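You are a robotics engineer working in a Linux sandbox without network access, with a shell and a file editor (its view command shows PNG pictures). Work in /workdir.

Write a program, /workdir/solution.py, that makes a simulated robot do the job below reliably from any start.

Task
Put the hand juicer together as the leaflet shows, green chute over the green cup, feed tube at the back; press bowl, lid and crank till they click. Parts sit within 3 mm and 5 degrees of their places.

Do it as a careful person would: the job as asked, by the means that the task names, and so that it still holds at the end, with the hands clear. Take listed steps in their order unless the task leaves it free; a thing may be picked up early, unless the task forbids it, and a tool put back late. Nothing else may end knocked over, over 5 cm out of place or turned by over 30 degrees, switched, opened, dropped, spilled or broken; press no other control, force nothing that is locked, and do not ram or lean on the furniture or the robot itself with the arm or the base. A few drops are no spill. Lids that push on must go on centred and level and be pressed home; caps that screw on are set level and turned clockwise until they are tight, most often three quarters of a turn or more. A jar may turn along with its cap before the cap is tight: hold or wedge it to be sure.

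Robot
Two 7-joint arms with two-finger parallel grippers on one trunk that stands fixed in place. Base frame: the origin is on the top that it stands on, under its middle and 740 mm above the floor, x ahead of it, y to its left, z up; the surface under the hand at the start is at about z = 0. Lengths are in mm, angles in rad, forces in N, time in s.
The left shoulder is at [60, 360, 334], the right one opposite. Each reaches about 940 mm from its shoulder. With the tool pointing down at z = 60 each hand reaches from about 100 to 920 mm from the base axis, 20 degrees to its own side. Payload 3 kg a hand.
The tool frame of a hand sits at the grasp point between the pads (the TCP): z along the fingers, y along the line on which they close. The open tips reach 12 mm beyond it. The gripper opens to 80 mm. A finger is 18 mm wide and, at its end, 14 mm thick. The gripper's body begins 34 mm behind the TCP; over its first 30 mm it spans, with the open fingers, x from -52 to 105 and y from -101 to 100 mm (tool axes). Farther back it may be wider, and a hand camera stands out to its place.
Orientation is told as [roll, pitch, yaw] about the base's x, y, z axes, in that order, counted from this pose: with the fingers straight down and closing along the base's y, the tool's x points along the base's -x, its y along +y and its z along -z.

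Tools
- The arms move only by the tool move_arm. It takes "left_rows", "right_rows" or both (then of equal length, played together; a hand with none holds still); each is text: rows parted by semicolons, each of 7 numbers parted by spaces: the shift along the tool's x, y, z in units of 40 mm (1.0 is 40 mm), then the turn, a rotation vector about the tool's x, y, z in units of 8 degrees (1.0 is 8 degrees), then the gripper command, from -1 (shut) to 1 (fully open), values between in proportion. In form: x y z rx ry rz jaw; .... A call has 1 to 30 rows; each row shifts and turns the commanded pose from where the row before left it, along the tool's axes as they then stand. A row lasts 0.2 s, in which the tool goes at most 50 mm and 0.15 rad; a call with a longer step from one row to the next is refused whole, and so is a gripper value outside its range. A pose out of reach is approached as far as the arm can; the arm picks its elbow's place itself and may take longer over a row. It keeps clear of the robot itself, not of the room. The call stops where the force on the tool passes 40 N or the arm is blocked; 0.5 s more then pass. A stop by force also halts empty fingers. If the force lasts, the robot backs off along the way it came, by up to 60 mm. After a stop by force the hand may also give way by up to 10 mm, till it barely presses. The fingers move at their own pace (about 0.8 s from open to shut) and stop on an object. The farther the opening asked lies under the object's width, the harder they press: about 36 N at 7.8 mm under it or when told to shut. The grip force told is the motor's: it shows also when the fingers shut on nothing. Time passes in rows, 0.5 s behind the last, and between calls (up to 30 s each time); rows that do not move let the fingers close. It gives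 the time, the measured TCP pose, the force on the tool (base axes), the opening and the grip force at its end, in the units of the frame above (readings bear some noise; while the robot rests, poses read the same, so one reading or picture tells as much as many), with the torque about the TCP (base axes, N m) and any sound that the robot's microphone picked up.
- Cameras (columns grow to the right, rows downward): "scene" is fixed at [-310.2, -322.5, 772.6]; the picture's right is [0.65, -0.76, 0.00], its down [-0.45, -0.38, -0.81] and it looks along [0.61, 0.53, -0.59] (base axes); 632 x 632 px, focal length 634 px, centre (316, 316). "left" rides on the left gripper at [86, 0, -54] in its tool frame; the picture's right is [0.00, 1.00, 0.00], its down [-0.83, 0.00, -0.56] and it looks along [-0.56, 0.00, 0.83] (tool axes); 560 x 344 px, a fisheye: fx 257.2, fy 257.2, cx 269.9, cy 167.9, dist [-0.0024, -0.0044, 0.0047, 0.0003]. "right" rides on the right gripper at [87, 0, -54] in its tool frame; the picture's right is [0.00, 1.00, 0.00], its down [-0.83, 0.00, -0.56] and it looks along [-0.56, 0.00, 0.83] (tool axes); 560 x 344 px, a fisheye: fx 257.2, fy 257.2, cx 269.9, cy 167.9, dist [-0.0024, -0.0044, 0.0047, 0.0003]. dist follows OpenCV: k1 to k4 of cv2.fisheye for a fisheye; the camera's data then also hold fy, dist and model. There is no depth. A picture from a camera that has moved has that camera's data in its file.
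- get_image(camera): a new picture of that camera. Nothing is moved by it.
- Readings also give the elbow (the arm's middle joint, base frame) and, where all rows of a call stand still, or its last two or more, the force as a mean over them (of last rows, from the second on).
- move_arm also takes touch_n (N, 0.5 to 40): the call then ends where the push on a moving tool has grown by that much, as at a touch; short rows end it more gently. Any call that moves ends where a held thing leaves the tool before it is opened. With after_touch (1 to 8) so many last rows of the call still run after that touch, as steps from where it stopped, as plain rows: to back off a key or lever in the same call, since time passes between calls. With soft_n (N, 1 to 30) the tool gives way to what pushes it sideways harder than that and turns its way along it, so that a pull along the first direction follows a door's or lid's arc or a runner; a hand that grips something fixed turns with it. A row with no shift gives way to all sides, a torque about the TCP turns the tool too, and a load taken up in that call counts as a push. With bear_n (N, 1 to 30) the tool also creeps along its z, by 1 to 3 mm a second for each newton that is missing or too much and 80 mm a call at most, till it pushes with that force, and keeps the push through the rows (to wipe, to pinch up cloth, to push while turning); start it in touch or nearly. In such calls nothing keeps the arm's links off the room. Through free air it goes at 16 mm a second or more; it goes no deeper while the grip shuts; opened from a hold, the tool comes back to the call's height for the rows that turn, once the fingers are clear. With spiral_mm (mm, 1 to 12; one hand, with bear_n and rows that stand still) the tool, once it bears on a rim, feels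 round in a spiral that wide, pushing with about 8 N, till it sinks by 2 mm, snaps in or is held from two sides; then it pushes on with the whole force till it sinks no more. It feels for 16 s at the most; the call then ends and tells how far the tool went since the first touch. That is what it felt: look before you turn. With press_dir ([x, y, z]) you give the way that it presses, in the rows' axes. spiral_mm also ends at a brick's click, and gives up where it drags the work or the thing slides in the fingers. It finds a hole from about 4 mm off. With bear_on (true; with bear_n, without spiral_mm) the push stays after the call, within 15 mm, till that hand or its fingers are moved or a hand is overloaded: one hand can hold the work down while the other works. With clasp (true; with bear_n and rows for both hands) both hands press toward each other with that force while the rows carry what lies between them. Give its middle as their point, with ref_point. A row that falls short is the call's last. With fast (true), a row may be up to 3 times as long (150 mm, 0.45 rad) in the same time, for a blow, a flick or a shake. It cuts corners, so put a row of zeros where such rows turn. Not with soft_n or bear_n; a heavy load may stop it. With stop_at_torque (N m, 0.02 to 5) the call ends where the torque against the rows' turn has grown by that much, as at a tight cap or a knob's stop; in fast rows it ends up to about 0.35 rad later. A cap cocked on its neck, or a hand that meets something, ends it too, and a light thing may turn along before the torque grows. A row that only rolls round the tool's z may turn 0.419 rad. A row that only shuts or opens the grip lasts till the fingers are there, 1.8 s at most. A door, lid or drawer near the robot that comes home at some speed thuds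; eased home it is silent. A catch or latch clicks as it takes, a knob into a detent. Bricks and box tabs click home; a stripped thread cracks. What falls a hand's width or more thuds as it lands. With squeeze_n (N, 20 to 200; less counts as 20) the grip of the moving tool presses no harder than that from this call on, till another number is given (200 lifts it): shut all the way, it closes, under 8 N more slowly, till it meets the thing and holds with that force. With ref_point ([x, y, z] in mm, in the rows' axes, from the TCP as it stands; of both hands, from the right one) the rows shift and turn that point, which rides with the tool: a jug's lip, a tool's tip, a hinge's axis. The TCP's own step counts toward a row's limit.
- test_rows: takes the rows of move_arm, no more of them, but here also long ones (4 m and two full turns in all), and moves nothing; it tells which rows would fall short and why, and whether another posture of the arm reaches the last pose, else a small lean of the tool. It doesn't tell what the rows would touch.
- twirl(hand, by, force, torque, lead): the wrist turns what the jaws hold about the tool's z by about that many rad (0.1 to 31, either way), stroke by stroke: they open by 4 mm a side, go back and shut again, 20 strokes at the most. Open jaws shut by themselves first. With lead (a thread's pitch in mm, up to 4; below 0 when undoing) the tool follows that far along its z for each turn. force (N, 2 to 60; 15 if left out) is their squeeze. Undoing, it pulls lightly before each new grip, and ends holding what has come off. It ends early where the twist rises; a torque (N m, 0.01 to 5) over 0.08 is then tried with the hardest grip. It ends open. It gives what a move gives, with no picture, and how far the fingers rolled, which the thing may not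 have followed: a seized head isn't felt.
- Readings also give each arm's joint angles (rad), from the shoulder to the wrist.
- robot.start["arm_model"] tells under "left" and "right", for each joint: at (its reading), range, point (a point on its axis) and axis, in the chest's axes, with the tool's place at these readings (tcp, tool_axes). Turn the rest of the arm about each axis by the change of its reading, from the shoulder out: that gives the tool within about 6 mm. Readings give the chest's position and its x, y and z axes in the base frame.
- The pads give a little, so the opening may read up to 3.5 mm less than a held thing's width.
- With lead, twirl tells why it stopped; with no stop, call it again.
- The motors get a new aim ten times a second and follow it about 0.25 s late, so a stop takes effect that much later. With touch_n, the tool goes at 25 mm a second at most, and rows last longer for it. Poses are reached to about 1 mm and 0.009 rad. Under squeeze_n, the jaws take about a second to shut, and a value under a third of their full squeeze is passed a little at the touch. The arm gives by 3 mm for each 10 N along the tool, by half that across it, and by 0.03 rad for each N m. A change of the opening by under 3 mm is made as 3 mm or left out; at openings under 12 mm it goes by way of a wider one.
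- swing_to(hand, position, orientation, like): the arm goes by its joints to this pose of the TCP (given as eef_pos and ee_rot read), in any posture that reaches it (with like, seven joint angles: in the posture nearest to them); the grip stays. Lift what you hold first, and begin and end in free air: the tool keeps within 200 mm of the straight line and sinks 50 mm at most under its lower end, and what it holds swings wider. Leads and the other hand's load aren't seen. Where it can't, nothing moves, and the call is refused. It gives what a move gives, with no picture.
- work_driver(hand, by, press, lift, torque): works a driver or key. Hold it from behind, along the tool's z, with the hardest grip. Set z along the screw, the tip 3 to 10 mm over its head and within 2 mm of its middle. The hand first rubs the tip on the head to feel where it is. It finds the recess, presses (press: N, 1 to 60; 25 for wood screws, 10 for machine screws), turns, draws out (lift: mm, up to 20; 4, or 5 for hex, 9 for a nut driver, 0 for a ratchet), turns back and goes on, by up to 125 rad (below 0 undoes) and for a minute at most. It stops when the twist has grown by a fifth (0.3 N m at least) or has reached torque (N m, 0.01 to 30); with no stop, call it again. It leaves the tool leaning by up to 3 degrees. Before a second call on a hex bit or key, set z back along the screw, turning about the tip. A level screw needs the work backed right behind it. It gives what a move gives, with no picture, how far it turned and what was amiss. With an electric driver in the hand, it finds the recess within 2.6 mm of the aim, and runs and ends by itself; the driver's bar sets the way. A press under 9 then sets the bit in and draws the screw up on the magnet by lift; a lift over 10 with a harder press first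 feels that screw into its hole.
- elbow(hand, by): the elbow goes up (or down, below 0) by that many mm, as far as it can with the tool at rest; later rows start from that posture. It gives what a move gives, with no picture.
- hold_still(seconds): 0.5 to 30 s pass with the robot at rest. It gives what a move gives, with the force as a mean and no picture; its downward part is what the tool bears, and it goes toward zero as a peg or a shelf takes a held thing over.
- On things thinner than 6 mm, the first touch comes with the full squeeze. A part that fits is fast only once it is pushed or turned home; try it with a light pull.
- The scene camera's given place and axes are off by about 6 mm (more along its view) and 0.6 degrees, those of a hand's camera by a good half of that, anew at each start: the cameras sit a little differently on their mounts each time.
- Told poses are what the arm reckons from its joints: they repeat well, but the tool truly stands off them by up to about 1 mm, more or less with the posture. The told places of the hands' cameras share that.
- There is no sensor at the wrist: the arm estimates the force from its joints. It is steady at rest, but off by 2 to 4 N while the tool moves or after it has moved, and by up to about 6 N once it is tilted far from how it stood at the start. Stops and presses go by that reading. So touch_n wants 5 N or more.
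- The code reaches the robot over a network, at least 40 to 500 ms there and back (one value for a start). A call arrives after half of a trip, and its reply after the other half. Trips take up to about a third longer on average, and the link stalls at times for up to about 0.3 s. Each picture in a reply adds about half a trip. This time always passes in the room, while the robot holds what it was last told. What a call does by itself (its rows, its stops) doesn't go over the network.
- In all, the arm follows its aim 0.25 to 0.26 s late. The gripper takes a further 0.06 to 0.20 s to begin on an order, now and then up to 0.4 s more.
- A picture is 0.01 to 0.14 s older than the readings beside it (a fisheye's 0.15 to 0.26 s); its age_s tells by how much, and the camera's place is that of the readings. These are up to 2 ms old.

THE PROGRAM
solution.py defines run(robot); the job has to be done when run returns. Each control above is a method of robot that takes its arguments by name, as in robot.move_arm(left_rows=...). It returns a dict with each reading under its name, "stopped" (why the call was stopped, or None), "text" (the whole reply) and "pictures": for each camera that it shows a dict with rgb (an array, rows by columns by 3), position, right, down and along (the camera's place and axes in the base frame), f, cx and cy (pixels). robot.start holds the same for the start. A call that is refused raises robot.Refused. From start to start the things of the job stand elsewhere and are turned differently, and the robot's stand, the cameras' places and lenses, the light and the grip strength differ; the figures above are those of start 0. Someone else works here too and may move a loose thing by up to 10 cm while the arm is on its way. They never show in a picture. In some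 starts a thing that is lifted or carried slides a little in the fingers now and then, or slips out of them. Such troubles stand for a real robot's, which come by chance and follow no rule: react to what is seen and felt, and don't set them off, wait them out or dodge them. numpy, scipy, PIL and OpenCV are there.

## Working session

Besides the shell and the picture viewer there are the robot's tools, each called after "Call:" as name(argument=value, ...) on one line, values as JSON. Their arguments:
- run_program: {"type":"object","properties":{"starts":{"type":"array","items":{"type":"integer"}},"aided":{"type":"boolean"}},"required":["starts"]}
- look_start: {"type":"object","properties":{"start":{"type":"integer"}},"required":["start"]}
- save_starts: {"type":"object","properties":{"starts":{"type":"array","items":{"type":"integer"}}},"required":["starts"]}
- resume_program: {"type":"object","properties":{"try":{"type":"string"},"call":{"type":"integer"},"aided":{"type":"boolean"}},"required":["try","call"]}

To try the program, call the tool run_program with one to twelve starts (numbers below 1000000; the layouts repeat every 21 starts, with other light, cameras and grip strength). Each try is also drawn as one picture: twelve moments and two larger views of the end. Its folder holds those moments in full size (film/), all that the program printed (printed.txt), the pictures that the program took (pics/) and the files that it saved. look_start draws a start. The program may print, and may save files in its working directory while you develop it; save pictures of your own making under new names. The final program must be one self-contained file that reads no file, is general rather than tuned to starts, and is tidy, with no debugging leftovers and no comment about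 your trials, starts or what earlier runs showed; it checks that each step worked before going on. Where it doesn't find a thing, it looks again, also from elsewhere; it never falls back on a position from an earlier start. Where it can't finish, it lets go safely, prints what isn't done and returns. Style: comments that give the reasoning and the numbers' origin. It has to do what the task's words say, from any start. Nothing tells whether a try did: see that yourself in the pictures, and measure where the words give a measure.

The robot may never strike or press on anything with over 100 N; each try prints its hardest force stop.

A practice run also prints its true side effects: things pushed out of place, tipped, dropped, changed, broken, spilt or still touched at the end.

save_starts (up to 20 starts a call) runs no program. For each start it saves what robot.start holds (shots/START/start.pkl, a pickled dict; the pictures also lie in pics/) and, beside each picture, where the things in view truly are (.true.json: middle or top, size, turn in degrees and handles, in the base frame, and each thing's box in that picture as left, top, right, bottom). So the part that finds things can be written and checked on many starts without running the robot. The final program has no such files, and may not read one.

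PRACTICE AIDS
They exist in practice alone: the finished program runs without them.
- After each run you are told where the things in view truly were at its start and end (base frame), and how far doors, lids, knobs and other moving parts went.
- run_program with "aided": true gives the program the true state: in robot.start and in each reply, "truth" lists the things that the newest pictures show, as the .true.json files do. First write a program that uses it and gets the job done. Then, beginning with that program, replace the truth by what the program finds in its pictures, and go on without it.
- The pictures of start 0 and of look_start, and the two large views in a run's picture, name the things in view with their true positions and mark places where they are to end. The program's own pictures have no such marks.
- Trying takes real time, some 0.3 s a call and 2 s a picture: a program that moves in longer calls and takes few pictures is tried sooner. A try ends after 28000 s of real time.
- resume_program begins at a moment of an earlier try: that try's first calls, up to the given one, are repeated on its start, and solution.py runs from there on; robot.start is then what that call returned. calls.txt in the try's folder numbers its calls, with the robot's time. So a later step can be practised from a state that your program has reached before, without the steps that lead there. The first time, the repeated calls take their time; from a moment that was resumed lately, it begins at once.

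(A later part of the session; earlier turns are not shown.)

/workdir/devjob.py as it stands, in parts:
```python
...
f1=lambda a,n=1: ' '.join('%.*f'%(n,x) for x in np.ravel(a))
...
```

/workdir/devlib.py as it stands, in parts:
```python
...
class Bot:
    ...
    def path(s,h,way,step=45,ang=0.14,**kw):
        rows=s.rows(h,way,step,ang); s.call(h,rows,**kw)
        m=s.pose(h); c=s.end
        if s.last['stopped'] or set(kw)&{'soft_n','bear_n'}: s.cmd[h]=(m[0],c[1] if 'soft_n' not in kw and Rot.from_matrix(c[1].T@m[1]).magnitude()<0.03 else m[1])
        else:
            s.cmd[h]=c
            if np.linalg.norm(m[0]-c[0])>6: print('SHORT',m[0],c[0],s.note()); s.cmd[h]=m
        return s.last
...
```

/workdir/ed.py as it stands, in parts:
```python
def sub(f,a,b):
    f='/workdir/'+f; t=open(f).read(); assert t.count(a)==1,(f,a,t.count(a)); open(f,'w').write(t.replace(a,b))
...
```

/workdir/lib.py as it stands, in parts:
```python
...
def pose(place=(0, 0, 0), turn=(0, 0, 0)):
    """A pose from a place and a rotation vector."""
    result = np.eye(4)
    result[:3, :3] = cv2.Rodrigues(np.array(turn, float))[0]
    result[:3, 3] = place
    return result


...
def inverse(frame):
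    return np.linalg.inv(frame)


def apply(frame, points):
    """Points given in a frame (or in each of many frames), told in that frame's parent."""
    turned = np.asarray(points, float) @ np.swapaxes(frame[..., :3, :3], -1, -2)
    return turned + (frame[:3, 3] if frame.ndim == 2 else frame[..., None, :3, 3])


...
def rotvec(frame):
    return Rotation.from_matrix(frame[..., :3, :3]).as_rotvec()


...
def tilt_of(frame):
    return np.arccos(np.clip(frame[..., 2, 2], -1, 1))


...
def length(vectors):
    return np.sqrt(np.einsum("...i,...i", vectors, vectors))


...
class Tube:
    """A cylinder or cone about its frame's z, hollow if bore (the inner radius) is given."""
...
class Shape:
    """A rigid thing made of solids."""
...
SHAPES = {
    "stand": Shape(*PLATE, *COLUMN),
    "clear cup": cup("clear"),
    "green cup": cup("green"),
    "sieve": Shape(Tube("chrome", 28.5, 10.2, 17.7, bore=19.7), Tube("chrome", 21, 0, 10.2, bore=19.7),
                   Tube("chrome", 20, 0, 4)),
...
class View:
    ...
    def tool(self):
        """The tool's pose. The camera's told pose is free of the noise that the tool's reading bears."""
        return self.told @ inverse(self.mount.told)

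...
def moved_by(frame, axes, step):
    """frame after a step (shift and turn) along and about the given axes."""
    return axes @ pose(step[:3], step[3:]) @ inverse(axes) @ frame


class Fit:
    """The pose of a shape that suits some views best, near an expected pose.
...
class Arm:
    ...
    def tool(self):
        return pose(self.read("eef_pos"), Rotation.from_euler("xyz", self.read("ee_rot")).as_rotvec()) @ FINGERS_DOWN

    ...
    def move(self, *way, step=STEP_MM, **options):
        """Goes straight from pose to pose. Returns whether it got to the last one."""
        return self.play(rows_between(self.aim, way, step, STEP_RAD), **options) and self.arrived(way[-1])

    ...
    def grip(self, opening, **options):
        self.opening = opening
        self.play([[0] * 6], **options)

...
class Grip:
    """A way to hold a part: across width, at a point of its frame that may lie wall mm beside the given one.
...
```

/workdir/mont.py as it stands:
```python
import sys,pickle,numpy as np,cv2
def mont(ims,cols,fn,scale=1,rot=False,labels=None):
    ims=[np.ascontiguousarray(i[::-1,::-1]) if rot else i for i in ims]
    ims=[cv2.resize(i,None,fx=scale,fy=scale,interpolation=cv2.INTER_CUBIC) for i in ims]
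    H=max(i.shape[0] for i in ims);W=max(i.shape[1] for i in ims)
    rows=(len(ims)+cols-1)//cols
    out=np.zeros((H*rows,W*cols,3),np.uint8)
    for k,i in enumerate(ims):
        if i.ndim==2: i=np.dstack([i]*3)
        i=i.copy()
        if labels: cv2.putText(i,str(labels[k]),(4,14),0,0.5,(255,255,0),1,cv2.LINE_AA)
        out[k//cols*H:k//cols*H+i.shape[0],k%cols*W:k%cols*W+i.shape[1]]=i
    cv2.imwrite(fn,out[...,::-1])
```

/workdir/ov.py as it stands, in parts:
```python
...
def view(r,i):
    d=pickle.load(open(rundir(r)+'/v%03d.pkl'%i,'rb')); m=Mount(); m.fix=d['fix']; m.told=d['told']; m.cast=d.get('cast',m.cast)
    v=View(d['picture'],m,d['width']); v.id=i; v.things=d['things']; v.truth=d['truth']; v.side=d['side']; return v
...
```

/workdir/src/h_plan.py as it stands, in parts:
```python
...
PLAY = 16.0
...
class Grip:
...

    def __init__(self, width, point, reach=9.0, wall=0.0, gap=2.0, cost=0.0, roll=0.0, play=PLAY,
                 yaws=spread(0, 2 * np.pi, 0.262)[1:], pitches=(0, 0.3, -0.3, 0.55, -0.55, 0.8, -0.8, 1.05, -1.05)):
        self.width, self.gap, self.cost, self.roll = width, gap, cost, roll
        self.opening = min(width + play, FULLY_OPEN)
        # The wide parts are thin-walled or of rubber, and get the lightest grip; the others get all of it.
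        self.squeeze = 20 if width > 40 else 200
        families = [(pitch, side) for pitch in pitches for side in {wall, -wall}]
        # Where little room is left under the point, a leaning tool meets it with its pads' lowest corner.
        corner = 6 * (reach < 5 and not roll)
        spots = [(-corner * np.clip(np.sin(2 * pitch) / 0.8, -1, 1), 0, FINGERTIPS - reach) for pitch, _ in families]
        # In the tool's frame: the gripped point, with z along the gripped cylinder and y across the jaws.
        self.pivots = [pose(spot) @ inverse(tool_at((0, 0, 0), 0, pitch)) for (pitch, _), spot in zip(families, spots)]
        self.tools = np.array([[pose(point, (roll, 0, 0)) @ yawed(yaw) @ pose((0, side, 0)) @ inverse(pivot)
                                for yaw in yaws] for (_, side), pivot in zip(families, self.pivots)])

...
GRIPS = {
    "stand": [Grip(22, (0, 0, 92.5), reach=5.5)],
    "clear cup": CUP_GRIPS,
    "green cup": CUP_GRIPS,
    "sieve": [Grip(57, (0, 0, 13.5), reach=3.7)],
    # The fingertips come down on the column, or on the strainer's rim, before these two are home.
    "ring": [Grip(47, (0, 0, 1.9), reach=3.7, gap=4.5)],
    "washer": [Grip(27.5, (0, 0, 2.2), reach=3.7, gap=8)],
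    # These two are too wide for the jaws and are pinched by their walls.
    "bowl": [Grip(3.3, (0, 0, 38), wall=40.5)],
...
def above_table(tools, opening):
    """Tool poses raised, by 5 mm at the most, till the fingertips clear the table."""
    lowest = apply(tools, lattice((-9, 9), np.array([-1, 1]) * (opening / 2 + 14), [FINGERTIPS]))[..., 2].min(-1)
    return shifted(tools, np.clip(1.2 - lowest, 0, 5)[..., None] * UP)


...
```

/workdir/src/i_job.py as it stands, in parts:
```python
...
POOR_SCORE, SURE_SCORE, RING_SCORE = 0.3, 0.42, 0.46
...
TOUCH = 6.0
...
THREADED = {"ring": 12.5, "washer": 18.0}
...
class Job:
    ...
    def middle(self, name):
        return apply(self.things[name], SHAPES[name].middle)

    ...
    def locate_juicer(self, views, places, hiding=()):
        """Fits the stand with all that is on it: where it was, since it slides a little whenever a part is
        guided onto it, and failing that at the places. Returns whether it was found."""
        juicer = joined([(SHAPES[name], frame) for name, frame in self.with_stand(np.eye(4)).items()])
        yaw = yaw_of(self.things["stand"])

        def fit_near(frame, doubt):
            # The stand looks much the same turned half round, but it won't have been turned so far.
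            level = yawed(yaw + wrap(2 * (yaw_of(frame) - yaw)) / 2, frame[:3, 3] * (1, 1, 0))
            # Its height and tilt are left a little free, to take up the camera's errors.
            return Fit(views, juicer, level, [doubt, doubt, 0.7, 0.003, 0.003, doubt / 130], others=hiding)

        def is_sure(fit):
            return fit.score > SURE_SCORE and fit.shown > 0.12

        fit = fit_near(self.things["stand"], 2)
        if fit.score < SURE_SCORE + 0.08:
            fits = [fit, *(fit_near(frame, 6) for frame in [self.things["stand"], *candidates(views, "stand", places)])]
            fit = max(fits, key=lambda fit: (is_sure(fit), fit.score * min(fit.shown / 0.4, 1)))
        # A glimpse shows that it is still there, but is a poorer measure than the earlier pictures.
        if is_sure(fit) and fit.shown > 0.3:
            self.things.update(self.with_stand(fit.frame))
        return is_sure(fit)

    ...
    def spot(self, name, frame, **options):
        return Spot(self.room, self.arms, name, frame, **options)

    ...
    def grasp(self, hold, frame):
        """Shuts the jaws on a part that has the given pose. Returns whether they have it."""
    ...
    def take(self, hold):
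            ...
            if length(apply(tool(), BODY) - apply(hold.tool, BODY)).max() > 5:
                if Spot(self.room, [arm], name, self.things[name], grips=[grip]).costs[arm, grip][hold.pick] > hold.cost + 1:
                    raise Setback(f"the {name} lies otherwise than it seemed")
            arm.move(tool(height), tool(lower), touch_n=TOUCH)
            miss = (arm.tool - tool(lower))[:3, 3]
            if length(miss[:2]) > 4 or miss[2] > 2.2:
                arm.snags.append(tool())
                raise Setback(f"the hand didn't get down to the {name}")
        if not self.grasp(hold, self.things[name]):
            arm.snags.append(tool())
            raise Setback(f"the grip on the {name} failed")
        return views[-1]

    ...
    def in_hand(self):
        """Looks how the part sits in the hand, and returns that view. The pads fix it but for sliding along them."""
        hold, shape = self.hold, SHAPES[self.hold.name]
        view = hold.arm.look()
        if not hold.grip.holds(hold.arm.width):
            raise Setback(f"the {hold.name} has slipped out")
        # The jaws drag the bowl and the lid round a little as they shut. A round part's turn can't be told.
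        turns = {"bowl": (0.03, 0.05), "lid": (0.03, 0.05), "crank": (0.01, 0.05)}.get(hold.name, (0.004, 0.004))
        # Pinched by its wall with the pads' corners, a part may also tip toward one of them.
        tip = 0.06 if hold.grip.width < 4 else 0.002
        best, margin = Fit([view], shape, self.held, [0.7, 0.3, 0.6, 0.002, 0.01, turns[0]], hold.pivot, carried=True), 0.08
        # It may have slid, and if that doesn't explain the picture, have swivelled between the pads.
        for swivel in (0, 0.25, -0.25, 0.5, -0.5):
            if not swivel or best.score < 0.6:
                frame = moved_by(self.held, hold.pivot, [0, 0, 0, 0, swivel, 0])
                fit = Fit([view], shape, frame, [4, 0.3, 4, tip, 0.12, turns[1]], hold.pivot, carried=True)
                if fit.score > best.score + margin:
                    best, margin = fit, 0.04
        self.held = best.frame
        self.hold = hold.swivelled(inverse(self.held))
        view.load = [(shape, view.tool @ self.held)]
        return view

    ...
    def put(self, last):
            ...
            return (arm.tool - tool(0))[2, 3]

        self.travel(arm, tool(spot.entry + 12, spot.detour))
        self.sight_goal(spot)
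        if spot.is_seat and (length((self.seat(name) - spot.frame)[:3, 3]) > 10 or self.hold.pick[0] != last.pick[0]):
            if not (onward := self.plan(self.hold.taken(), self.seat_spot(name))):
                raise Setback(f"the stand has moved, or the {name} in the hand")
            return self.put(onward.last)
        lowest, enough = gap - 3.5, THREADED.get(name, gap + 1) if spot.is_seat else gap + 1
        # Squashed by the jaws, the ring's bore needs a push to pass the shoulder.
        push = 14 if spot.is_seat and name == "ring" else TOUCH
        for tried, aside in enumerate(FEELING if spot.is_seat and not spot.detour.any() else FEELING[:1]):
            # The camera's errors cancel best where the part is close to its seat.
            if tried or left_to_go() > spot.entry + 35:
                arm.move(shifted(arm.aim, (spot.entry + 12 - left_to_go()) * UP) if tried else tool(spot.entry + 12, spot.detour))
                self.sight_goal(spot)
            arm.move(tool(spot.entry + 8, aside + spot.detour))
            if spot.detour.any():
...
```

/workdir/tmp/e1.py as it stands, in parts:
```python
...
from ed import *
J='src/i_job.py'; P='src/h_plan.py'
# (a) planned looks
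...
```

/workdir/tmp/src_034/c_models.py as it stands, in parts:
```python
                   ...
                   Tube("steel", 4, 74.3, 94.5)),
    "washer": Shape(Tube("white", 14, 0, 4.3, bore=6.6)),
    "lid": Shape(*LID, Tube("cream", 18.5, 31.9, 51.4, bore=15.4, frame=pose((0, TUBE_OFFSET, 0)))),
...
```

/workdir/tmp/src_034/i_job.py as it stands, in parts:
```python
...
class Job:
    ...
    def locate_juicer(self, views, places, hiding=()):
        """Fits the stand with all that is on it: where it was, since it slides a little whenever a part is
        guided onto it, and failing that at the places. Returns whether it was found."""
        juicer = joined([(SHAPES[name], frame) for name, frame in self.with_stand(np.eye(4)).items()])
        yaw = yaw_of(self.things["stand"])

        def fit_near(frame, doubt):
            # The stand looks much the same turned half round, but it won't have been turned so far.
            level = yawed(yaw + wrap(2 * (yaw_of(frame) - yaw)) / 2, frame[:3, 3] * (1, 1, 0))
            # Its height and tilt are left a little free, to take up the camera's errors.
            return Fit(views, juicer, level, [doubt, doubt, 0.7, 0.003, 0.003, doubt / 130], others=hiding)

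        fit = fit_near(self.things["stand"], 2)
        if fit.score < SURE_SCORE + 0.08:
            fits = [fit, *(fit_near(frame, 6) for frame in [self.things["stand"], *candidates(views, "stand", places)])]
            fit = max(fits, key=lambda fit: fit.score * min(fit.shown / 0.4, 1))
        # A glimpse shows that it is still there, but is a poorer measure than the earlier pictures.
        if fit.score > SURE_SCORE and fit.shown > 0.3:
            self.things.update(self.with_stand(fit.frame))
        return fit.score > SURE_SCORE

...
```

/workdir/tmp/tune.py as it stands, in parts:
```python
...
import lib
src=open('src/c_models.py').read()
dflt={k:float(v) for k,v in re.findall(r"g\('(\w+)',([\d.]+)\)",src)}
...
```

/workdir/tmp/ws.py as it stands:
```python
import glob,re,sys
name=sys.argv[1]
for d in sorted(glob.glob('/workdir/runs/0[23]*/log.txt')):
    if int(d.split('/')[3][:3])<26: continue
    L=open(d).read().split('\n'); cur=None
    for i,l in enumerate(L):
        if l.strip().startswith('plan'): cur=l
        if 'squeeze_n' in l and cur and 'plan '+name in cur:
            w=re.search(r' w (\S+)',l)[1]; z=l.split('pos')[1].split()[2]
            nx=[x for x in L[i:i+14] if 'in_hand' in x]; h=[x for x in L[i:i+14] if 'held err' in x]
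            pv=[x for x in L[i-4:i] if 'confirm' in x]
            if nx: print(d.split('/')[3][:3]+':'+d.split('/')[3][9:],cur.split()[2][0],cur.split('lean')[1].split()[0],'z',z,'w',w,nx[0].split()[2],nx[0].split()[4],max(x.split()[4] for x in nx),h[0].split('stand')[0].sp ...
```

View /workdir/tmp/o.png

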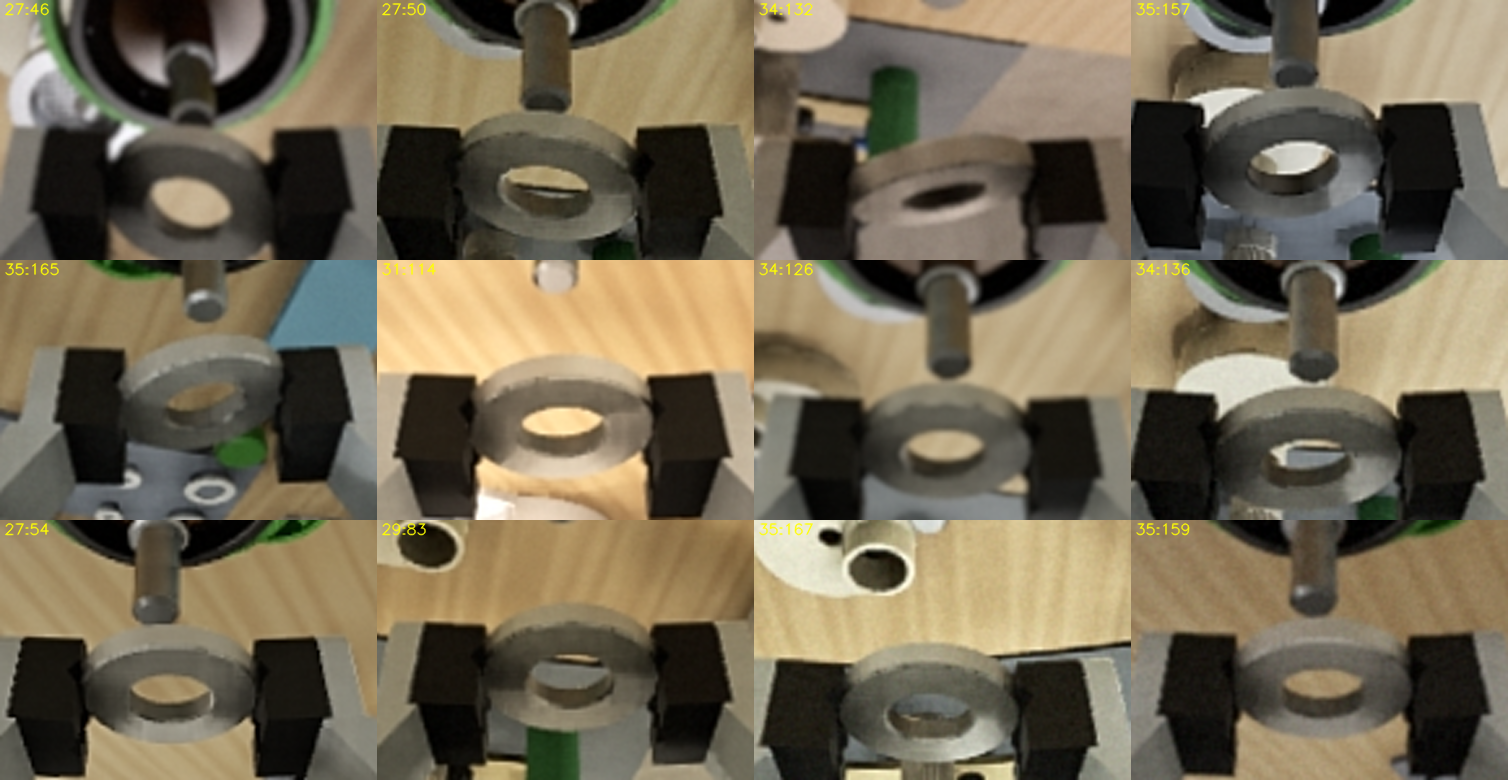

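```bash
cd /workdir; cat > tmp/wf.py <<'EOF'
import sys; sys.path.insert(0,'/workdir')
from ov import *
from devjob import f1
C=[('27:46',74,.3),('27:50',59,0),('34:132',65,.3),('35:157',63,0),('35:165',68,0),('35:165',69,0),('31:114',101,0),('34:126',73,0),('34:136',64,0),('27:54',63,0),('29:83',72,0),('35:167',64,0),('35:159',62,0),('35:160',64,0),('35:164',66,.3)]
g=Grip(27.5, (0, 0, 2.2), reach=3.7, gap=8); S=SHAPES['washer']
for r,i,lean in C:
    v=view(r,i); k=min(range(len(g.pivots)),key=lambda k:tilt_of(v.tool@g.pivots[k])); P=g.pivots[k]; held=P@pose((0,0,-2.2)); out=[]
    for tip,ys in ((0.002,0.3),(0.15,0.3)):
        fits=[Fit([v],S,moved_by(held,P,[0,0,0,0,s,0]),[4,ys,4,tip,0.12,0.004],P,carried=True) for s in (0,.25,-.25,.5,-.5)]
        b=max(fits,key=lambda f:f.score)
        for f in (fits[0],b):
            e=(apply(v.tool@f.frame,S.middle)-v.truth['washer']['centre'])@v.tool[:3,:3]
            out.append('%.2f t%3.0f e %s'%(f.score,np.degrees(rotvec(inverse(held)@f.frame))[0],f1(e)))
    print(r,' | '.join(out))
EOF
python3 tmp/wf.py
```

```text
27:46 0.39 t  0 e -2.5 -0.0 0.6 | 0.39 t  0 e -2.5 -0.0 0.6 | 0.57 t 11 e -2.3 0.3 0.6 | 0.57 t 10 e -3.2 0.3 1.2
27:50 0.46 t  0 e -0.6 -1.8 0.8 | 0.46 t  0 e -1.5 -1.8 1.3 | 0.67 t  8 e -1.1 -1.2 0.7 | 0.67 t  8 e -0.5 -1.2 0.3
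34:132 0.32 t -0 e -1.1 -0.7 -1.7 | 0.39 t -0 e 1.1 -0.7 4.3 | 0.64 t-10 e -0.9 -0.8 -0.0 | 0.64 t-10 e -0.9 -0.8 -0.0
35:157 0.43 t -0 e -4.3 1.0 2.3 | 0.45 t -0 e -4.9 1.0 2.7 | 0.64 t -8 e -2.4 0.6 0.4 | 0.65 t -8 e -1.9 0.6 0.1
35:165 0.30 t -0 e -4.7 -0.4 0.5 | 0.35 t  0 e -3.2 -0.5 -5.6 | 0.63 t-11 e -3.4 -0.7 -0.6 | 0.64 t-11 e -2.8 -0.7 -1.0
35:165 0.36 t -0 e -0.5 -0.6 -1.9 | 0.37 t -0 e -8.8 -0.9 3.8 | 0.59 t-12 e -3.5 -1.0 0.4 | 0.61 t-11 e -2.5 -0.9 -0.4
31:114 0.67 t -0 e -5.6 1.0 0.4 | 0.68 t -0 e -6.2 1.0 0.8 | 0.70 t -2 e -5.6 0.9 0.4 | 0.71 t -2 e -6.1 0.9 0.8
34:126 0.60 t  0 e -4.7 -0.5 1.1 | 0.60 t  0 e -5.4 -0.4 1.5 | 0.59 t  0 e -4.7 -0.4 1.0 | 0.60 t  0 e -6.0 -0.4 1.9
34:136 0.57 t -0 e -3.3 -1.3 1.6 | 0.57 t -0 e -3.3 -1.3 1.6 | 0.63 t -3 e -2.5 -1.4 1.0 | 0.64 t -3 e -1.8 -1.4 0.5
27:54 0.67 t -0 e -1.3 1.3 1.1 | 0.67 t -0 e -0.8 1.3 0.7 | 0.67 t -0 e -1.2 1.3 1.0 | 0.67 t -0 e -1.2 1.3 1.0
29:83 0.62 t  0 e -2.0 0.5 -0.7 | 0.63 t  0 e -1.0 0.5 -1.5 | 0.64 t  1 e -1.9 0.5 -0.7 | 0.64 t  1 e -1.9 0.5 -0.7
35:167 0.66 t  0 e -3.2 0.4 1.4 | 0.67 t  0 e -3.7 0.4 1.7 | 0.67 t  1 e -3.5 0.4 1.5 | 0.68 t  1 e -4.6 0.4 2.3
35:159 0.60 t  0 e -3.6 0.8 0.5 | 0.61 t  0 e -3.2 0.8 0.2 | 0.60 t  0 e -3.6 0.7 0.5 | 0.61 t  0 e -3.1 0.7 0.1
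35:160 0.54 t -0 e -0.5 -0.8 0.5 | 0.61 t -0 e 4.0 -0.5 7.2 | 0.55 t  0 e -0.5 -0.8 0.5 | 0.61 t -1 e 5.5 -0.5 6.2
35:164 0.66 t -0 e -0.8 0.2 -0.1 | 0.66 t -0 e -0.2 0.2 -0.5 | 0.66 t -0 e -0.8 0.2 -0.1 | 0.66 t -0 e -0.2 0.2 -0.5
```

```bash
cd /workdir; cat >> tmp/wf.py <<'EOF'
print()
for r,i,lean in C:
    v=view(r,i); k=min(range(len(g.pivots)),key=lambda k:tilt_of(v.tool@g.pivots[k])); P=g.pivots[k]; held=P@pose((0,0,-2.2)); out=[]
    true=apply(inverse(v.tool),v.truth['washer']['centre'])-apply(held,S.middle)
    for R,B in ((14,6.6),(13.6,6.4),(13.6,6.7)):
        S2=Shape(Tube("white", R, 0, 4.3, bore=B))
        f=Fit([v],S2,held,[4,0.3,4,0.15,0.12,0.004],P,carried=True)
        e=(apply(v.tool@f.frame,S.middle)-v.truth['washer']['centre'])@v.tool[:3,:3]
        out.append('%.2f e %s'%(f.score,f1(e)))
    print(r,'true slide',f1(true),' | '.join(out), v.truth['washer'].get('size'))
EOF
python3 tmp/wf.py | tail -15
```

```text
27:46 true slide 0.2 -0.2 -3.1 0.57 e -2.3 0.3 0.6 | 0.54 e -0.3 0.2 -0.7 | 0.65 e -0.6 0.3 -0.4 [28.0, 28.0, 4.0]
27:50 true slide -0.7 1.2 -1.7 0.67 e -1.1 -1.2 0.7 | 0.67 e 0.3 -1.2 -0.2 | 0.70 e 0.9 -1.3 -0.6 [28.0, 28.0, 4.0]
34:132 true slide -0.5 0.7 -3.0 0.64 e -0.9 -0.8 -0.0 | 0.65 e -0.3 -0.8 -0.4 | 0.61 e 0.1 -0.8 -0.7 [28.0, 28.0, 4.0]
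35:157 true slide -0.0 -0.5 -1.7 0.64 e -2.4 0.6 0.4 | 0.60 e -0.8 0.6 -0.7 | 0.70 e -0.7 0.6 -0.8 [28.0, 28.0, 4.0]
35:165 true slide 2.2 0.7 -1.4 0.63 e -3.4 -0.7 -0.6 | 0.63 e -2.0 -0.7 -1.7 | 0.66 e -1.7 -0.7 -1.9 [28.0, 28.0, 4.0]
35:165 true slide 1.8 0.9 -1.9 0.59 e -3.5 -1.0 0.4 | 0.59 e -2.4 -1.0 -0.5 | 0.64 e -2.0 -1.0 -0.8 [28.0, 28.0, 4.0]
31:114 true slide 3.0 -0.9 -1.3 0.70 e -5.6 0.9 0.4 | 0.68 e -4.1 1.0 -0.7 | 0.74 e -3.9 0.9 -0.8 [28.0, 28.0, 4.0]
34:126 true slide 1.0 0.3 -1.1 0.59 e -4.7 -0.4 1.0 | 0.58 e -3.0 -0.4 -0.0 | 0.64 e -2.6 -0.6 -0.3 [28.0, 28.0, 4.0]
34:136 true slide -0.3 1.3 -2.6 0.63 e -2.5 -1.4 1.0 | 0.62 e -0.8 -1.3 -0.1 | 0.64 e -0.8 -1.4 -0.1 [28.0, 28.0, 4.0]
27:54 true slide 0.0 -1.2 -2.8 0.67 e -1.2 1.3 1.0 | 0.64 e -0.0 1.4 0.2 | 0.71 e 0.6 1.4 -0.2 [28.0, 28.0, 4.0]
29:83 true slide 1.1 -0.5 -0.9 0.64 e -1.9 0.5 -0.7 | 0.61 e -0.7 0.5 -1.6 | 0.67 e -0.8 0.6 -1.5 [28.0, 28.0, 4.0]
35:167 true slide -0.0 -0.3 -0.6 0.67 e -3.5 0.4 1.5 | 0.66 e -1.6 0.4 0.3 | 0.68 e -1.6 0.4 0.3 [28.0, 28.0, 4.0]
35:159 true slide 2.4 -0.6 -2.1 0.60 e -3.6 0.7 0.5 | 0.60 e -2.2 0.7 -0.5 | 0.67 e -1.9 0.7 -0.7 [28.0, 28.0, 4.0]
35:160 true slide -0.3 0.5 -2.0 0.55 e -0.5 -0.8 0.5 | 0.54 e 0.9 -0.8 -0.3 | 0.57 e 1.0 -0.8 -0.5 [28.0, 28.0, 4.0]
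35:164 true slide 1.2 0.0 -0.6 0.66 e -0.8 0.2 -0.1 | 0.66 e 0.9 0.2 -1.2 | 0.76 e 1.0 0.2 -1.2 [28.0, 28.0, 4.0]
```

```bash
cd /workdir; cat > tmp/rc.py <<'EOF'
import sys; sys.path.insert(0,'/workdir')
from ov import *
C=[('35:157',35),('35:157',36),('35:160',36),('35:167',36)]
ims=[cv2.resize(view(r,i).rgb[40:300,130:420],None,fx=2.4,fy=2.4,interpolation=cv2.INTER_CUBIC) for r,i in C]
mont(ims,2,'/workdir/tmp/o.png',0.8,labels=[r for r,i in C])
EOF
python3 tmp/rc.py; grep -h -B1 -A1 "touch_n': 14" runs/03[45]*/log.txt | grep -v fit | grep "#" | awk '{printf "%s %s %s %s | ", $1,$9,$13,$16; if($0~/40 N/) printf "FORCE"; }' | cut -c1-1500
```

```text
#257 119.1 5.1 [] | #258 96.7 9.9 [] | #185 117.0 -0.6 [] | #186 94.4 3.3 [] | #235 117.3 -0.2 [] | #236 96.3 1.9 stopped | #204 117.0 0.4 [] | #205 106.7 0.8 stopped | #210 115.9 0.8 [] | #211 101.1 0.4 stopped | #260 117.0 0.3 [] | #261 94.4 3.4 [] | #186 100.0 -0.1 [] | #187 94.7 6.3 [] | #182 99.7 0.3 [] | #183 94.6 5.8 [] | #186 100.3 1.0 [] | #187 94.1 4.8 [] | #188 F w in | FORCE#178 100.4 4.1 [] | #179 98.1 13.3 [] | #182 100.6 2.4 [] | #183 94.0 4.8 [] | #184 F w in | FORCE#192 105.8 -1.7 stopped | #197 100.2 -1.0 [] | #198 95.0 4.4 [] | #211 98.4 2.3 [] | #212 94.2 10.1 [] | #181 106.5 -2.2 stopped | #186 100.3 -0.4 [] | #187 94.5 4.5 [] | 
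```

View /workdir/tmp/o.png

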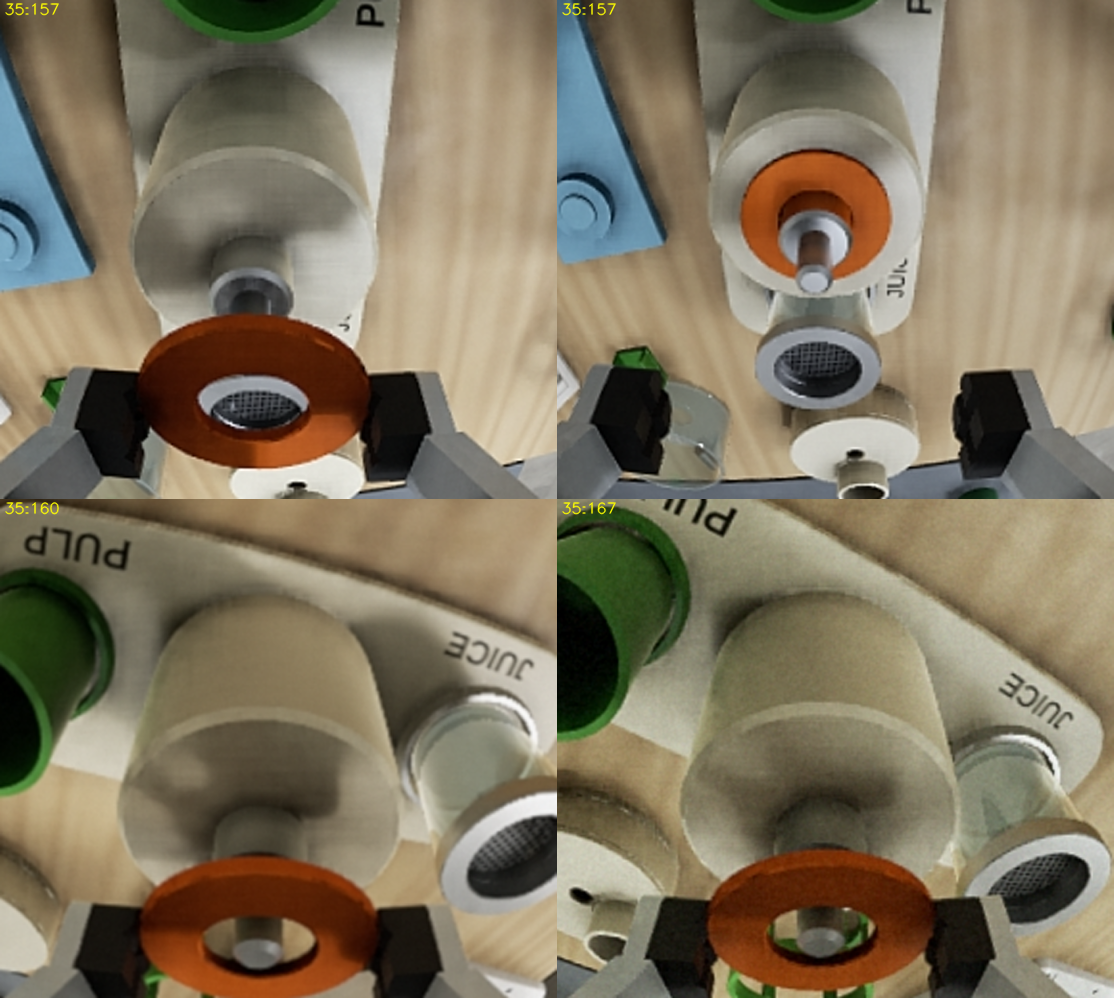

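```bash
cd /workdir; grep -A75 "== crank call 429" runs/035_start159/log.txt | grep -v "fit_near\|fit in_hand" | cut -c1-190; echo; grep -A40 "== crank call 463" runs/035_start160/log.txt | grep -v "fit_near\|fit in_hand" | cut -c1-190;  python3 tmp/ws.py crank | awk '$7>11 && $7<17' | cut -c1-110
```

```text
== crank call 429 t562 real 838
  plan crank right grip 5relay cost 4.2 lean 0.15 0.00 to 367 133 176
    sight confirm crank [75, 76] merit 0.42 score 0.53 at 439.0 -121.7 26.7 step 3.6 0.8 0.4 err 3.3 -0.9 -0.1
      #444 t581 r {'touch_n': 6.0} pos 438.6 -127.1 73.3 F 0.4 -0.6 1.0 w 31.2   []
    sight confirm crank [75, 76, 77] merit 0.38 score 0.48 at 438.8 -122.0 24.0 step 0.2 -0.3 -1.3 err 3.5 -1.2 -1.4
      #447 t585 r {'touch_n': 6.0} pos 439.7 -125.9 31.7 F 1.9 0.3 0.5 w 31.2   []
      #448 t586 r {'squeeze_n': 200} pos 439.6 -126.0 31.7 F 1.7 0.3 0.5 w 13.3   []
    held err -7.9 3.8 3.8 stand err -1.7 0.3 0.2 y0.1
      #460 t607 l {'touch_n': 6.0} pos 322.1 -81.0 410.0 F -1.4 0.8 1.4 w 37.8   []
      #461 t609 l {'squeeze_n': 200} pos 322.1 -80.9 410.1 F -1.3 0.8 1.4 w 0.0   []
  !! the crank didn't pass to the other hand
  plan crank right grip 5 cost 1.4 lean 0.15 0.19 to 439 -122 24
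    held err 1.6 -0.5 -8.8 stand err -1.7 0.3 0.2 y0.1
    held err 2.0 0.0 -10.2 stand err -1.7 0.3 0.2 y0.1
      #481 t637 r {'touch_n': 6.0} pos 439.3 -125.6 34.0 F 1.3 0.2 0.6 w 13.3   []
      #482 t638 r {'touch_n': 6.0} pos 439.5 -125.4 32.2 F 1.2 0.4 1.1 w 13.3   []
== crank call 484 t640 real 907
  plan crank right grip 3relay cost 4.2 lean 0.19 0.00 to 367 133 176
    sight confirm crank [81, 82] merit 0.39 score 0.51 at 442.4 -120.5 25.7 step 1.0 -1.0 2.5 err 1.5 -1.0 -0.2
  !! the crank lies otherwise than it seemed
== crank call 498 t655 real 919
  plan crank right grip 4relay cost 4.2 lean 0.12 0.00 to 367 133 176
    sight confirm crank [83, 84] merit 0.43 score 0.55 at 440.8 -123.4 34.2 step -0.7 -0.9 4.7 err 0.8 -1.9 4.6
      #513 t674 r {'touch_n': 6.0} pos 439.7 -133.7 77.8 F 0.7 -0.5 0.9 w 30.4   []
    sight confirm crank [83, 84, 85] merit 0.37 score 0.50 at 443.5 -121.5 27.7 step 2.7 1.5 -5.3 err 3.6 -0.3 -0.8
      #516 t678 r {'touch_n': 6.0} pos 442.4 -131.5 30.4 F 0.9 -1.4 0.9 w 30.4   []
      #517 t679 r {'squeeze_n': 200} pos 442.2 -131.6 30.7 F 0.4 -1.4 1.6 w 14.0   []
      #519 t683 swing r 378 -137 157 dq 0.07 w 0.0 stopped (right hand): the held thing left the tool; the commanded pose is now the measured one thud swung
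  !! the crank has slipped out
  refind crank [86, 87] True 437 -32 7 tilt 1.6 err -1.2 -1.1 -2.6 m0.37/0.48 15s
== inspect call 534 t699 real 971
    fit sits [88, 89] score 0.47 shown 0.90 step 0.2 -0.0 -0.3 / 0.1 -0.0 0.0
    TRUE miss -1.0 0.0 0.1  stand err 0.8 1.9 -0.3 y-0.0
    fit sits [90, 91] score 0.65 shown 1.00 step 0.7 -0.1 -0.9 / 0.2 0.2 -0.0
    TRUE miss 0.0 0.0 0.1  stand err -0.1 2.9 0.5 y-0.0
== crank call 556 t739 real 999
  no plan
  plan crank left grip 7 cost 5.1 lean 0.62 0.62 to 189 -7 7
    sight confirm crank [92, 93] merit 0.54 score 0.67 at 434.8 -33.0 7.7 step 0.1 0.1 0.5 err -3.7 -2.4 -2.3
      #575 t798 l {'touch_n': 6.0} pos 417.7 -121.7 57.9 F 2.1 0.4 -1.9 w 46.0   []
    sight confirm crank [92, 93, 94] merit 0.48 score 0.59 at 434.8 -32.9 7.8 step 0.3 0.1 0.6 err -3.4 -2.3 -2.1
      #578 t802 l {'touch_n': 6.0} pos 417.9 -122.9 17.7 F 0.4 0.3 -2.2 w 46.0   []
      #579 t804 l {'squeeze_n': 200} pos 418.2 -122.7 17.8 F -0.7 0.5 -1.5 w 20.7   []
    held err -0.1 -2.2 -2.0 stand err -0.1 2.9 0.5 y-0.0
    held err 0.4 -1.6 -1.1 stand err -0.1 2.9 0.5 y-0.0
      #588 t814 l {'touch_n': 6.0} pos 266.1 -61.4 18.4 F 0.7 0.5 -1.7 w 20.7   []

== crank call 463 t705 real 897
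  plan crank left grip 5relay cost 5.6 lean 0.05 0.00 to 237 131 175
    sight confirm crank [83, 84] merit 0.45 score 0.58 at 497.4 -44.3 22.3 step -1.1 1.7 1.7 err -0.2 1.1 0.3
      #482 t740 l {'touch_n': 6.0} pos 508.7 -42.6 69.3 F 1.2 1.7 0.5 w 31.0   []
    sight confirm crank [83, 84, 85] merit 0.47 score 0.61 at 496.5 -44.3 23.9 step -0.4 -0.4 1.2 err -0.6 0.7 1.5
      #485 t745 l {'touch_n': 6.0} pos 508.6 -42.5 31.1 F -0.1 0.9 -0.3 w 31.0   []
      #486 t747 l {'squeeze_n': 200} pos 510.9 -44.1 38.6 F 0.9 1.3 1.6 w 0.0 stopped in row 1 (left hand): the held thing left the tool  []
  !! the grip on the crank failed
== crank call 487 t749 real 927
  plan crank left grip 4relay cost 4.4 lean 0.35 0.00 to 237 131 175
    sight confirm crank [86, 87] merit 0.32 score 0.47 at 501.2 -32.9 29.8 step -1.7 7.9 1.2 err 0.4 -6.4 8.0
  !! the crank lies otherwise than it seemed
== crank call 505 t781 real 949
  plan crank left grip 5relay cost 4.6 lean 0.40 0.00 to 237 131 175
    sight confirm crank [88, 89] merit 0.37 score 0.54 at 501.2 -32.5 30.4 step 0.6 0.1 1.1 err 0.9 -6.3 9.1
      #524 t818 l {'touch_n': 6.0} pos 501.4 -34.0 73.2 F 1.3 1.1 0.7 w 31.0   []
    sight confirm crank [88, 89, 90] merit 0.37 score 0.52 at 500.8 -32.4 30.7 step -0.2 -0.0 -0.0 err 0.7 -6.3 9.1
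      #527 t823 l {'touch_n': 6.0} pos 500.2 -32.9 32.8 F 3.2 0.2 -0.6 w 31.0   []
      #528 t825 l {'squeeze_n': 200} pos 500.3 -32.7 32.9 F 3.5 0.5 -0.4 w 14.2   []
      #531 t832 swing l 334 -2 280 dq 0.15 w 0.0 stopped (left hand): the held thing left the tool; the commanded pose is now the measured one thud, thud swung
  !! the crank has slipped out
  refind crank [91, 92] True 180 81 7 tilt 1.6 err -4.8 1.2 -5.7 m0.36/0.51 19s
== inspect call 544 t848 real 1015
    fit sits [93, 94] score 0.69 shown 0.92 step -0.2 0.2 -0.7 / -0.1 -0.0 0.0
    TRUE miss -0.5 0.0 0.2  stand err -1.3 0.7 1.3 y0.1
    fit sits [95, 96] score 0.60 shown 1.00 step 0.4 -0.5 -0.2 / -0.2 -0.1 -0.0
    TRUE miss 0.5 -0.0 0.1  stand err -2.5 -1.0 1.5 y0.5
== crank call 566 t894 real 1042
  no plan
  plan crank left grip 7 cost 3.2 lean 0.62 0.62 to 377 -12 7
    sight confirm crank [97, 98] merit 0.43 score 0.52 at 188.6 77.7 6.9 step 5.2 -2.2 -0.3 err 0.4 -1.0 -6.1
      #581 t949 l {'touch_n': 6.0} pos 163.8 -11.2 56.9 F 0.6 0.5 1.2 w 46.0   []
    sight confirm crank [97, 98, 99] merit 0.44 score 0.52 at 188.6 77.1 5.6 step -0.1 0.3 -1.6 err 0.3 -1.6 -7.3
      #584 t954 l {'touch_n': 6.0} pos 164.8 -12.3 17.7 F 1.3 0.9 1.7 w 46.0   []
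      #585 t956 l {'squeeze_n': 200} pos 164.7 -12.2 17.8 F 1.5 1.0 1.8 w 20.7   []
026:44 r 0.23 z 16.0 w 14.5 [24] 0.57 0.57  | pre  0.6 0.9 0.6
027:46 r 0.23 z 16.7 w 14.3 [20] 0.57 0.63  -0.1 -0.2 1.0  | pre  -0.3 -0.4 1.2
027:54 r 0.07 z 29.2 w 14.5 [20] 0.52 0.59  -1.5 -0.9 1.3  | pre  0.3 -1.6 0.4
027:55 r 0.04 z 29.4 w 14.4 [24] 0.21 0.53  -0.8 -1.4 2.1  | pre  -0.6 -0.8 1.7
027:55 r 0.09 z 30.1 w 14.4 [24] 0.21 0.54  -0.8 -1.4 2.1  | pre  -1.0 -0.8 2.3
029:76 l 0.09 z 28.7 w 14.4 [110] 0.58 0.60  1.4 0.6 0.1  | pre  0.1 -0.3 1.5
029:83 l 0.05 z 15.6 w 14.3 [88] 0.56 0.59  1.0 -1.9 1.0  | pre  1.7 1.5 -0.1
030:86 r 0.26 z 16.6 w 14.5 [111] 0.60 0.65  0.4 -1.7 2.0  | pre  0.6 0.4 1.3
030:87 l 0.53 z 16.9 w 14.5 [31] 0.50 0.59  0.9 0.9 -1.2  | pre  -1.1 -0.8 0.3
031:107 r 0.05 z 14.9 w 14.4 [79] 0.61 0.61  0.8 -1.0 0.9  | pre  0.5 1.2 0.9
034:126 l 0.40 z 22.8 w 14.6 [21] 0.69 0.69  0.7 -2.4 0.4  | pre  -0.3 -1.7 -0.5
035:159 r 0.15 z 31.7 w 13.3 [78] 0.18 0.28  -7.9 3.8 3.8  | pre  3.5 -1.2 -1.4
035:167 l 0.27 z 16.2 w 14.6 [81] 0.49 0.59  1.5 0.1 1.2  | pre  -1.6 2.2 1.0
```

```bash
cd /workdir; python3 ov.py 35:159 77,78,79,85 1.15
```

```text
(no output)
```

View /workdir/tmp/o.png

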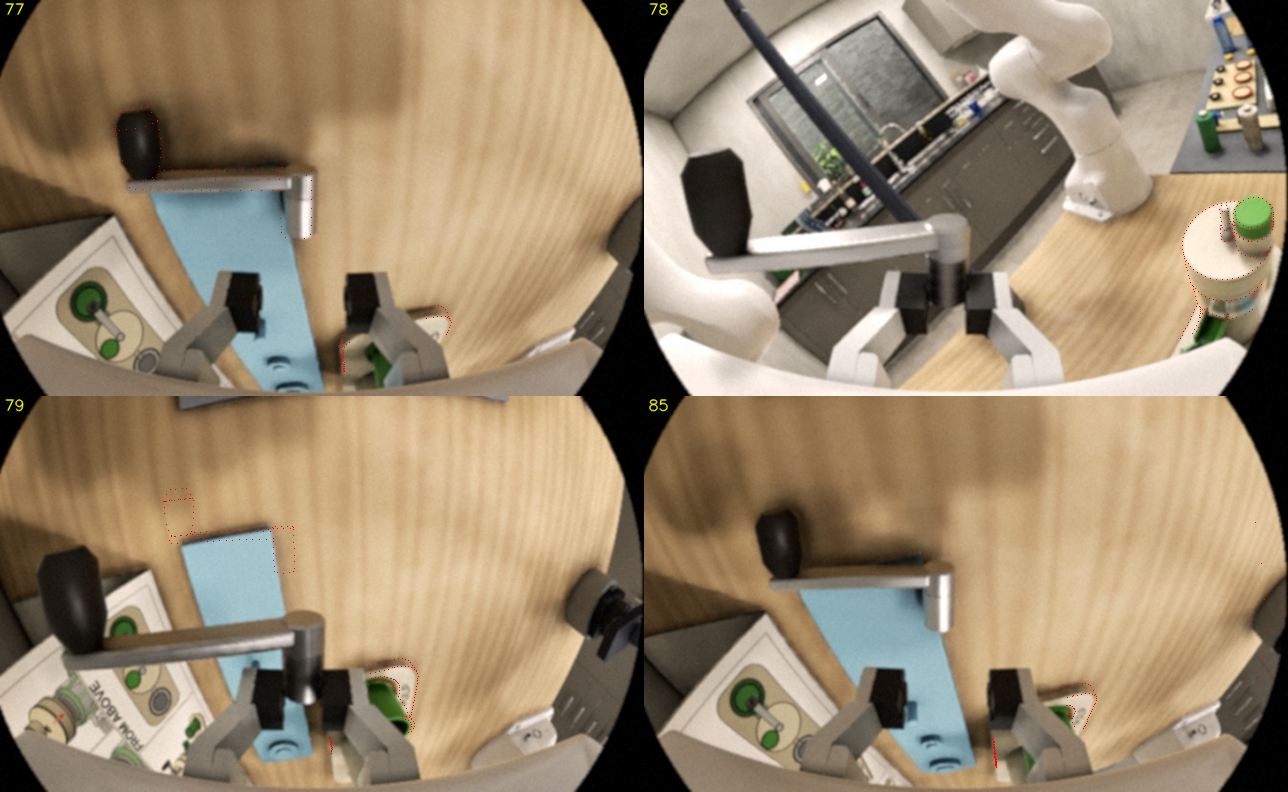

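```bash
cd /workdir; cat > tmp/e2.py <<'EOF'
import sys; sys.path.insert(0,'/workdir')
from ed import *
J='src/i_job.py'; P='src/h_plan.py'
sub('src/c_models.py','Tube("white", 14, 0, 4.3, bore=6.6)','Tube("white", 13.7, 0, 4.3, bore=6.8)')
sub(P,'''    "washer": [Grip(27.5, (0, 0, 2.2), reach=3.7, gap=8)],
''','''    "washer": [Grip(27.5, (0, 0, 2.2), reach=reach, gap=reach + 4.3, squeeze=20, cost=cost) for reach, cost in ((6.2, 0), (3.7, 1.5))],
''')
sub(P,'''gap=2.0, cost=0.0, roll=0.0, play=PLAY,
''','''gap=2.0, cost=0.0, roll=0.0, play=PLAY, squeeze=None,
''')
sub(P,'''        self.width, self.gap, self.cost, self.roll = width, gap, cost, roll
''','''        self.width, self.reach, self.gap, self.cost, self.roll = width, reach, gap, cost, roll
''')
sub(P,'self.squeeze = 20 if width > 40 else 200','self.squeeze = squeeze or (20 if width > 40 else 200)')
sub(J,'''        if not self.grasp(hold, self.things[name]):
            arm.snags''','''        if name == "crank" and grip not in GRIPS[name]:
            # Its height is in doubt by a few mm, and it would spring out of too shallow a grip. So the
            # fingertips go on till they touch what it lies on, or are 10 mm past its middle.
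            arm.move(above_table(tool(grip.reach - 10), grip.opening), step=2, touch_n=TOUCH)
        if not self.grasp(hold, self.things[name]):
            arm.snags''')
sub(J,'''        # Pinched by its wall with the pads' corners, a part may also tip toward one of them.
        tip = 0.06 if hold.grip.width < 4 else 0.002
''','''        # A disc, or a wall pinched by the pads' corners, may also tip toward one of the pads.
        tip = 0.15 if hold.name in THREADED else 0.06 if hold.grip.width < 4 else 0.002
''')
sub(J,'''        lowest, enough = gap - 3.5, THREADED.get(name, gap + 1) if spot.is_seat else gap + 1
''','''        lowest, enough = (gap, THREADED[name]) if spot.is_seat and name in THREADED else (gap - 3.5, gap + 1)
''')
sub(J,'''            return fit.score > SURE_SCORE and fit.shown > 0.12
''','''            # A chance match is less likely just where the stand was.
            unmoved = length((fit.frame - self.things["stand"])[:3, 3]) < 4
            return fit.score > SURE_SCORE - 0.06 * unmoved and fit.shown > 0.12
''')
sub(J,'if is_sure(fit) and fit.shown > 0.3:','if fit.score > SURE_SCORE and fit.shown > 0.3:')
EOF
python3 tmp/e2.py && python3 build.py && python3 -c "import lib"; cd tmp; sed -n '/def take/,/def unpeg/p' ../src/i_job.py | tail -15; OMP_NUM_THREADS=1 N=8 timeout 560 python3 cv.py crank bowl washer
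```

```text
            arm.move(tool(height), tool(lower), touch_n=TOUCH)
            miss = (arm.tool - tool(lower))[:3, 3]
            if length(miss[:2]) > 4 or miss[2] > 2.2:
                arm.snags.append(tool())
                raise Setback(f"the hand didn't get down to the {name}")
        if name == "crank" and grip not in GRIPS[name]:
            # Its height is in doubt by a few mm, and it would spring out of too shallow a grip. So the
            # fingertips go on till they touch what it lies on, or are 10 mm past its middle.
            arm.move(above_table(tool(grip.reach - 10), grip.opening), step=2, touch_n=TOUCH)
        if not self.grasp(hold, self.things[name]):
            arm.snags.append(tool())
            raise Setback(f"the grip on the {name} failed")
        return views[-1]

    def unpeg(self, before):
crank {0.3: '5/6', 1.6: '24/26'} {'knob any': np.int64(0), 'arm edges': np.int64(0), 'knob ends': np.int64(1), 'hub ends': np.int64(0), 'arm50': np.int64(0), 'hub any': np.int64(0)} left 2
bowl {0.0: '12/12', 1.6: '5/5', 2.4: '1/6', 3.1: '9/9'} {} left 5
washer {0.0: '30/32'} {} left 2
```

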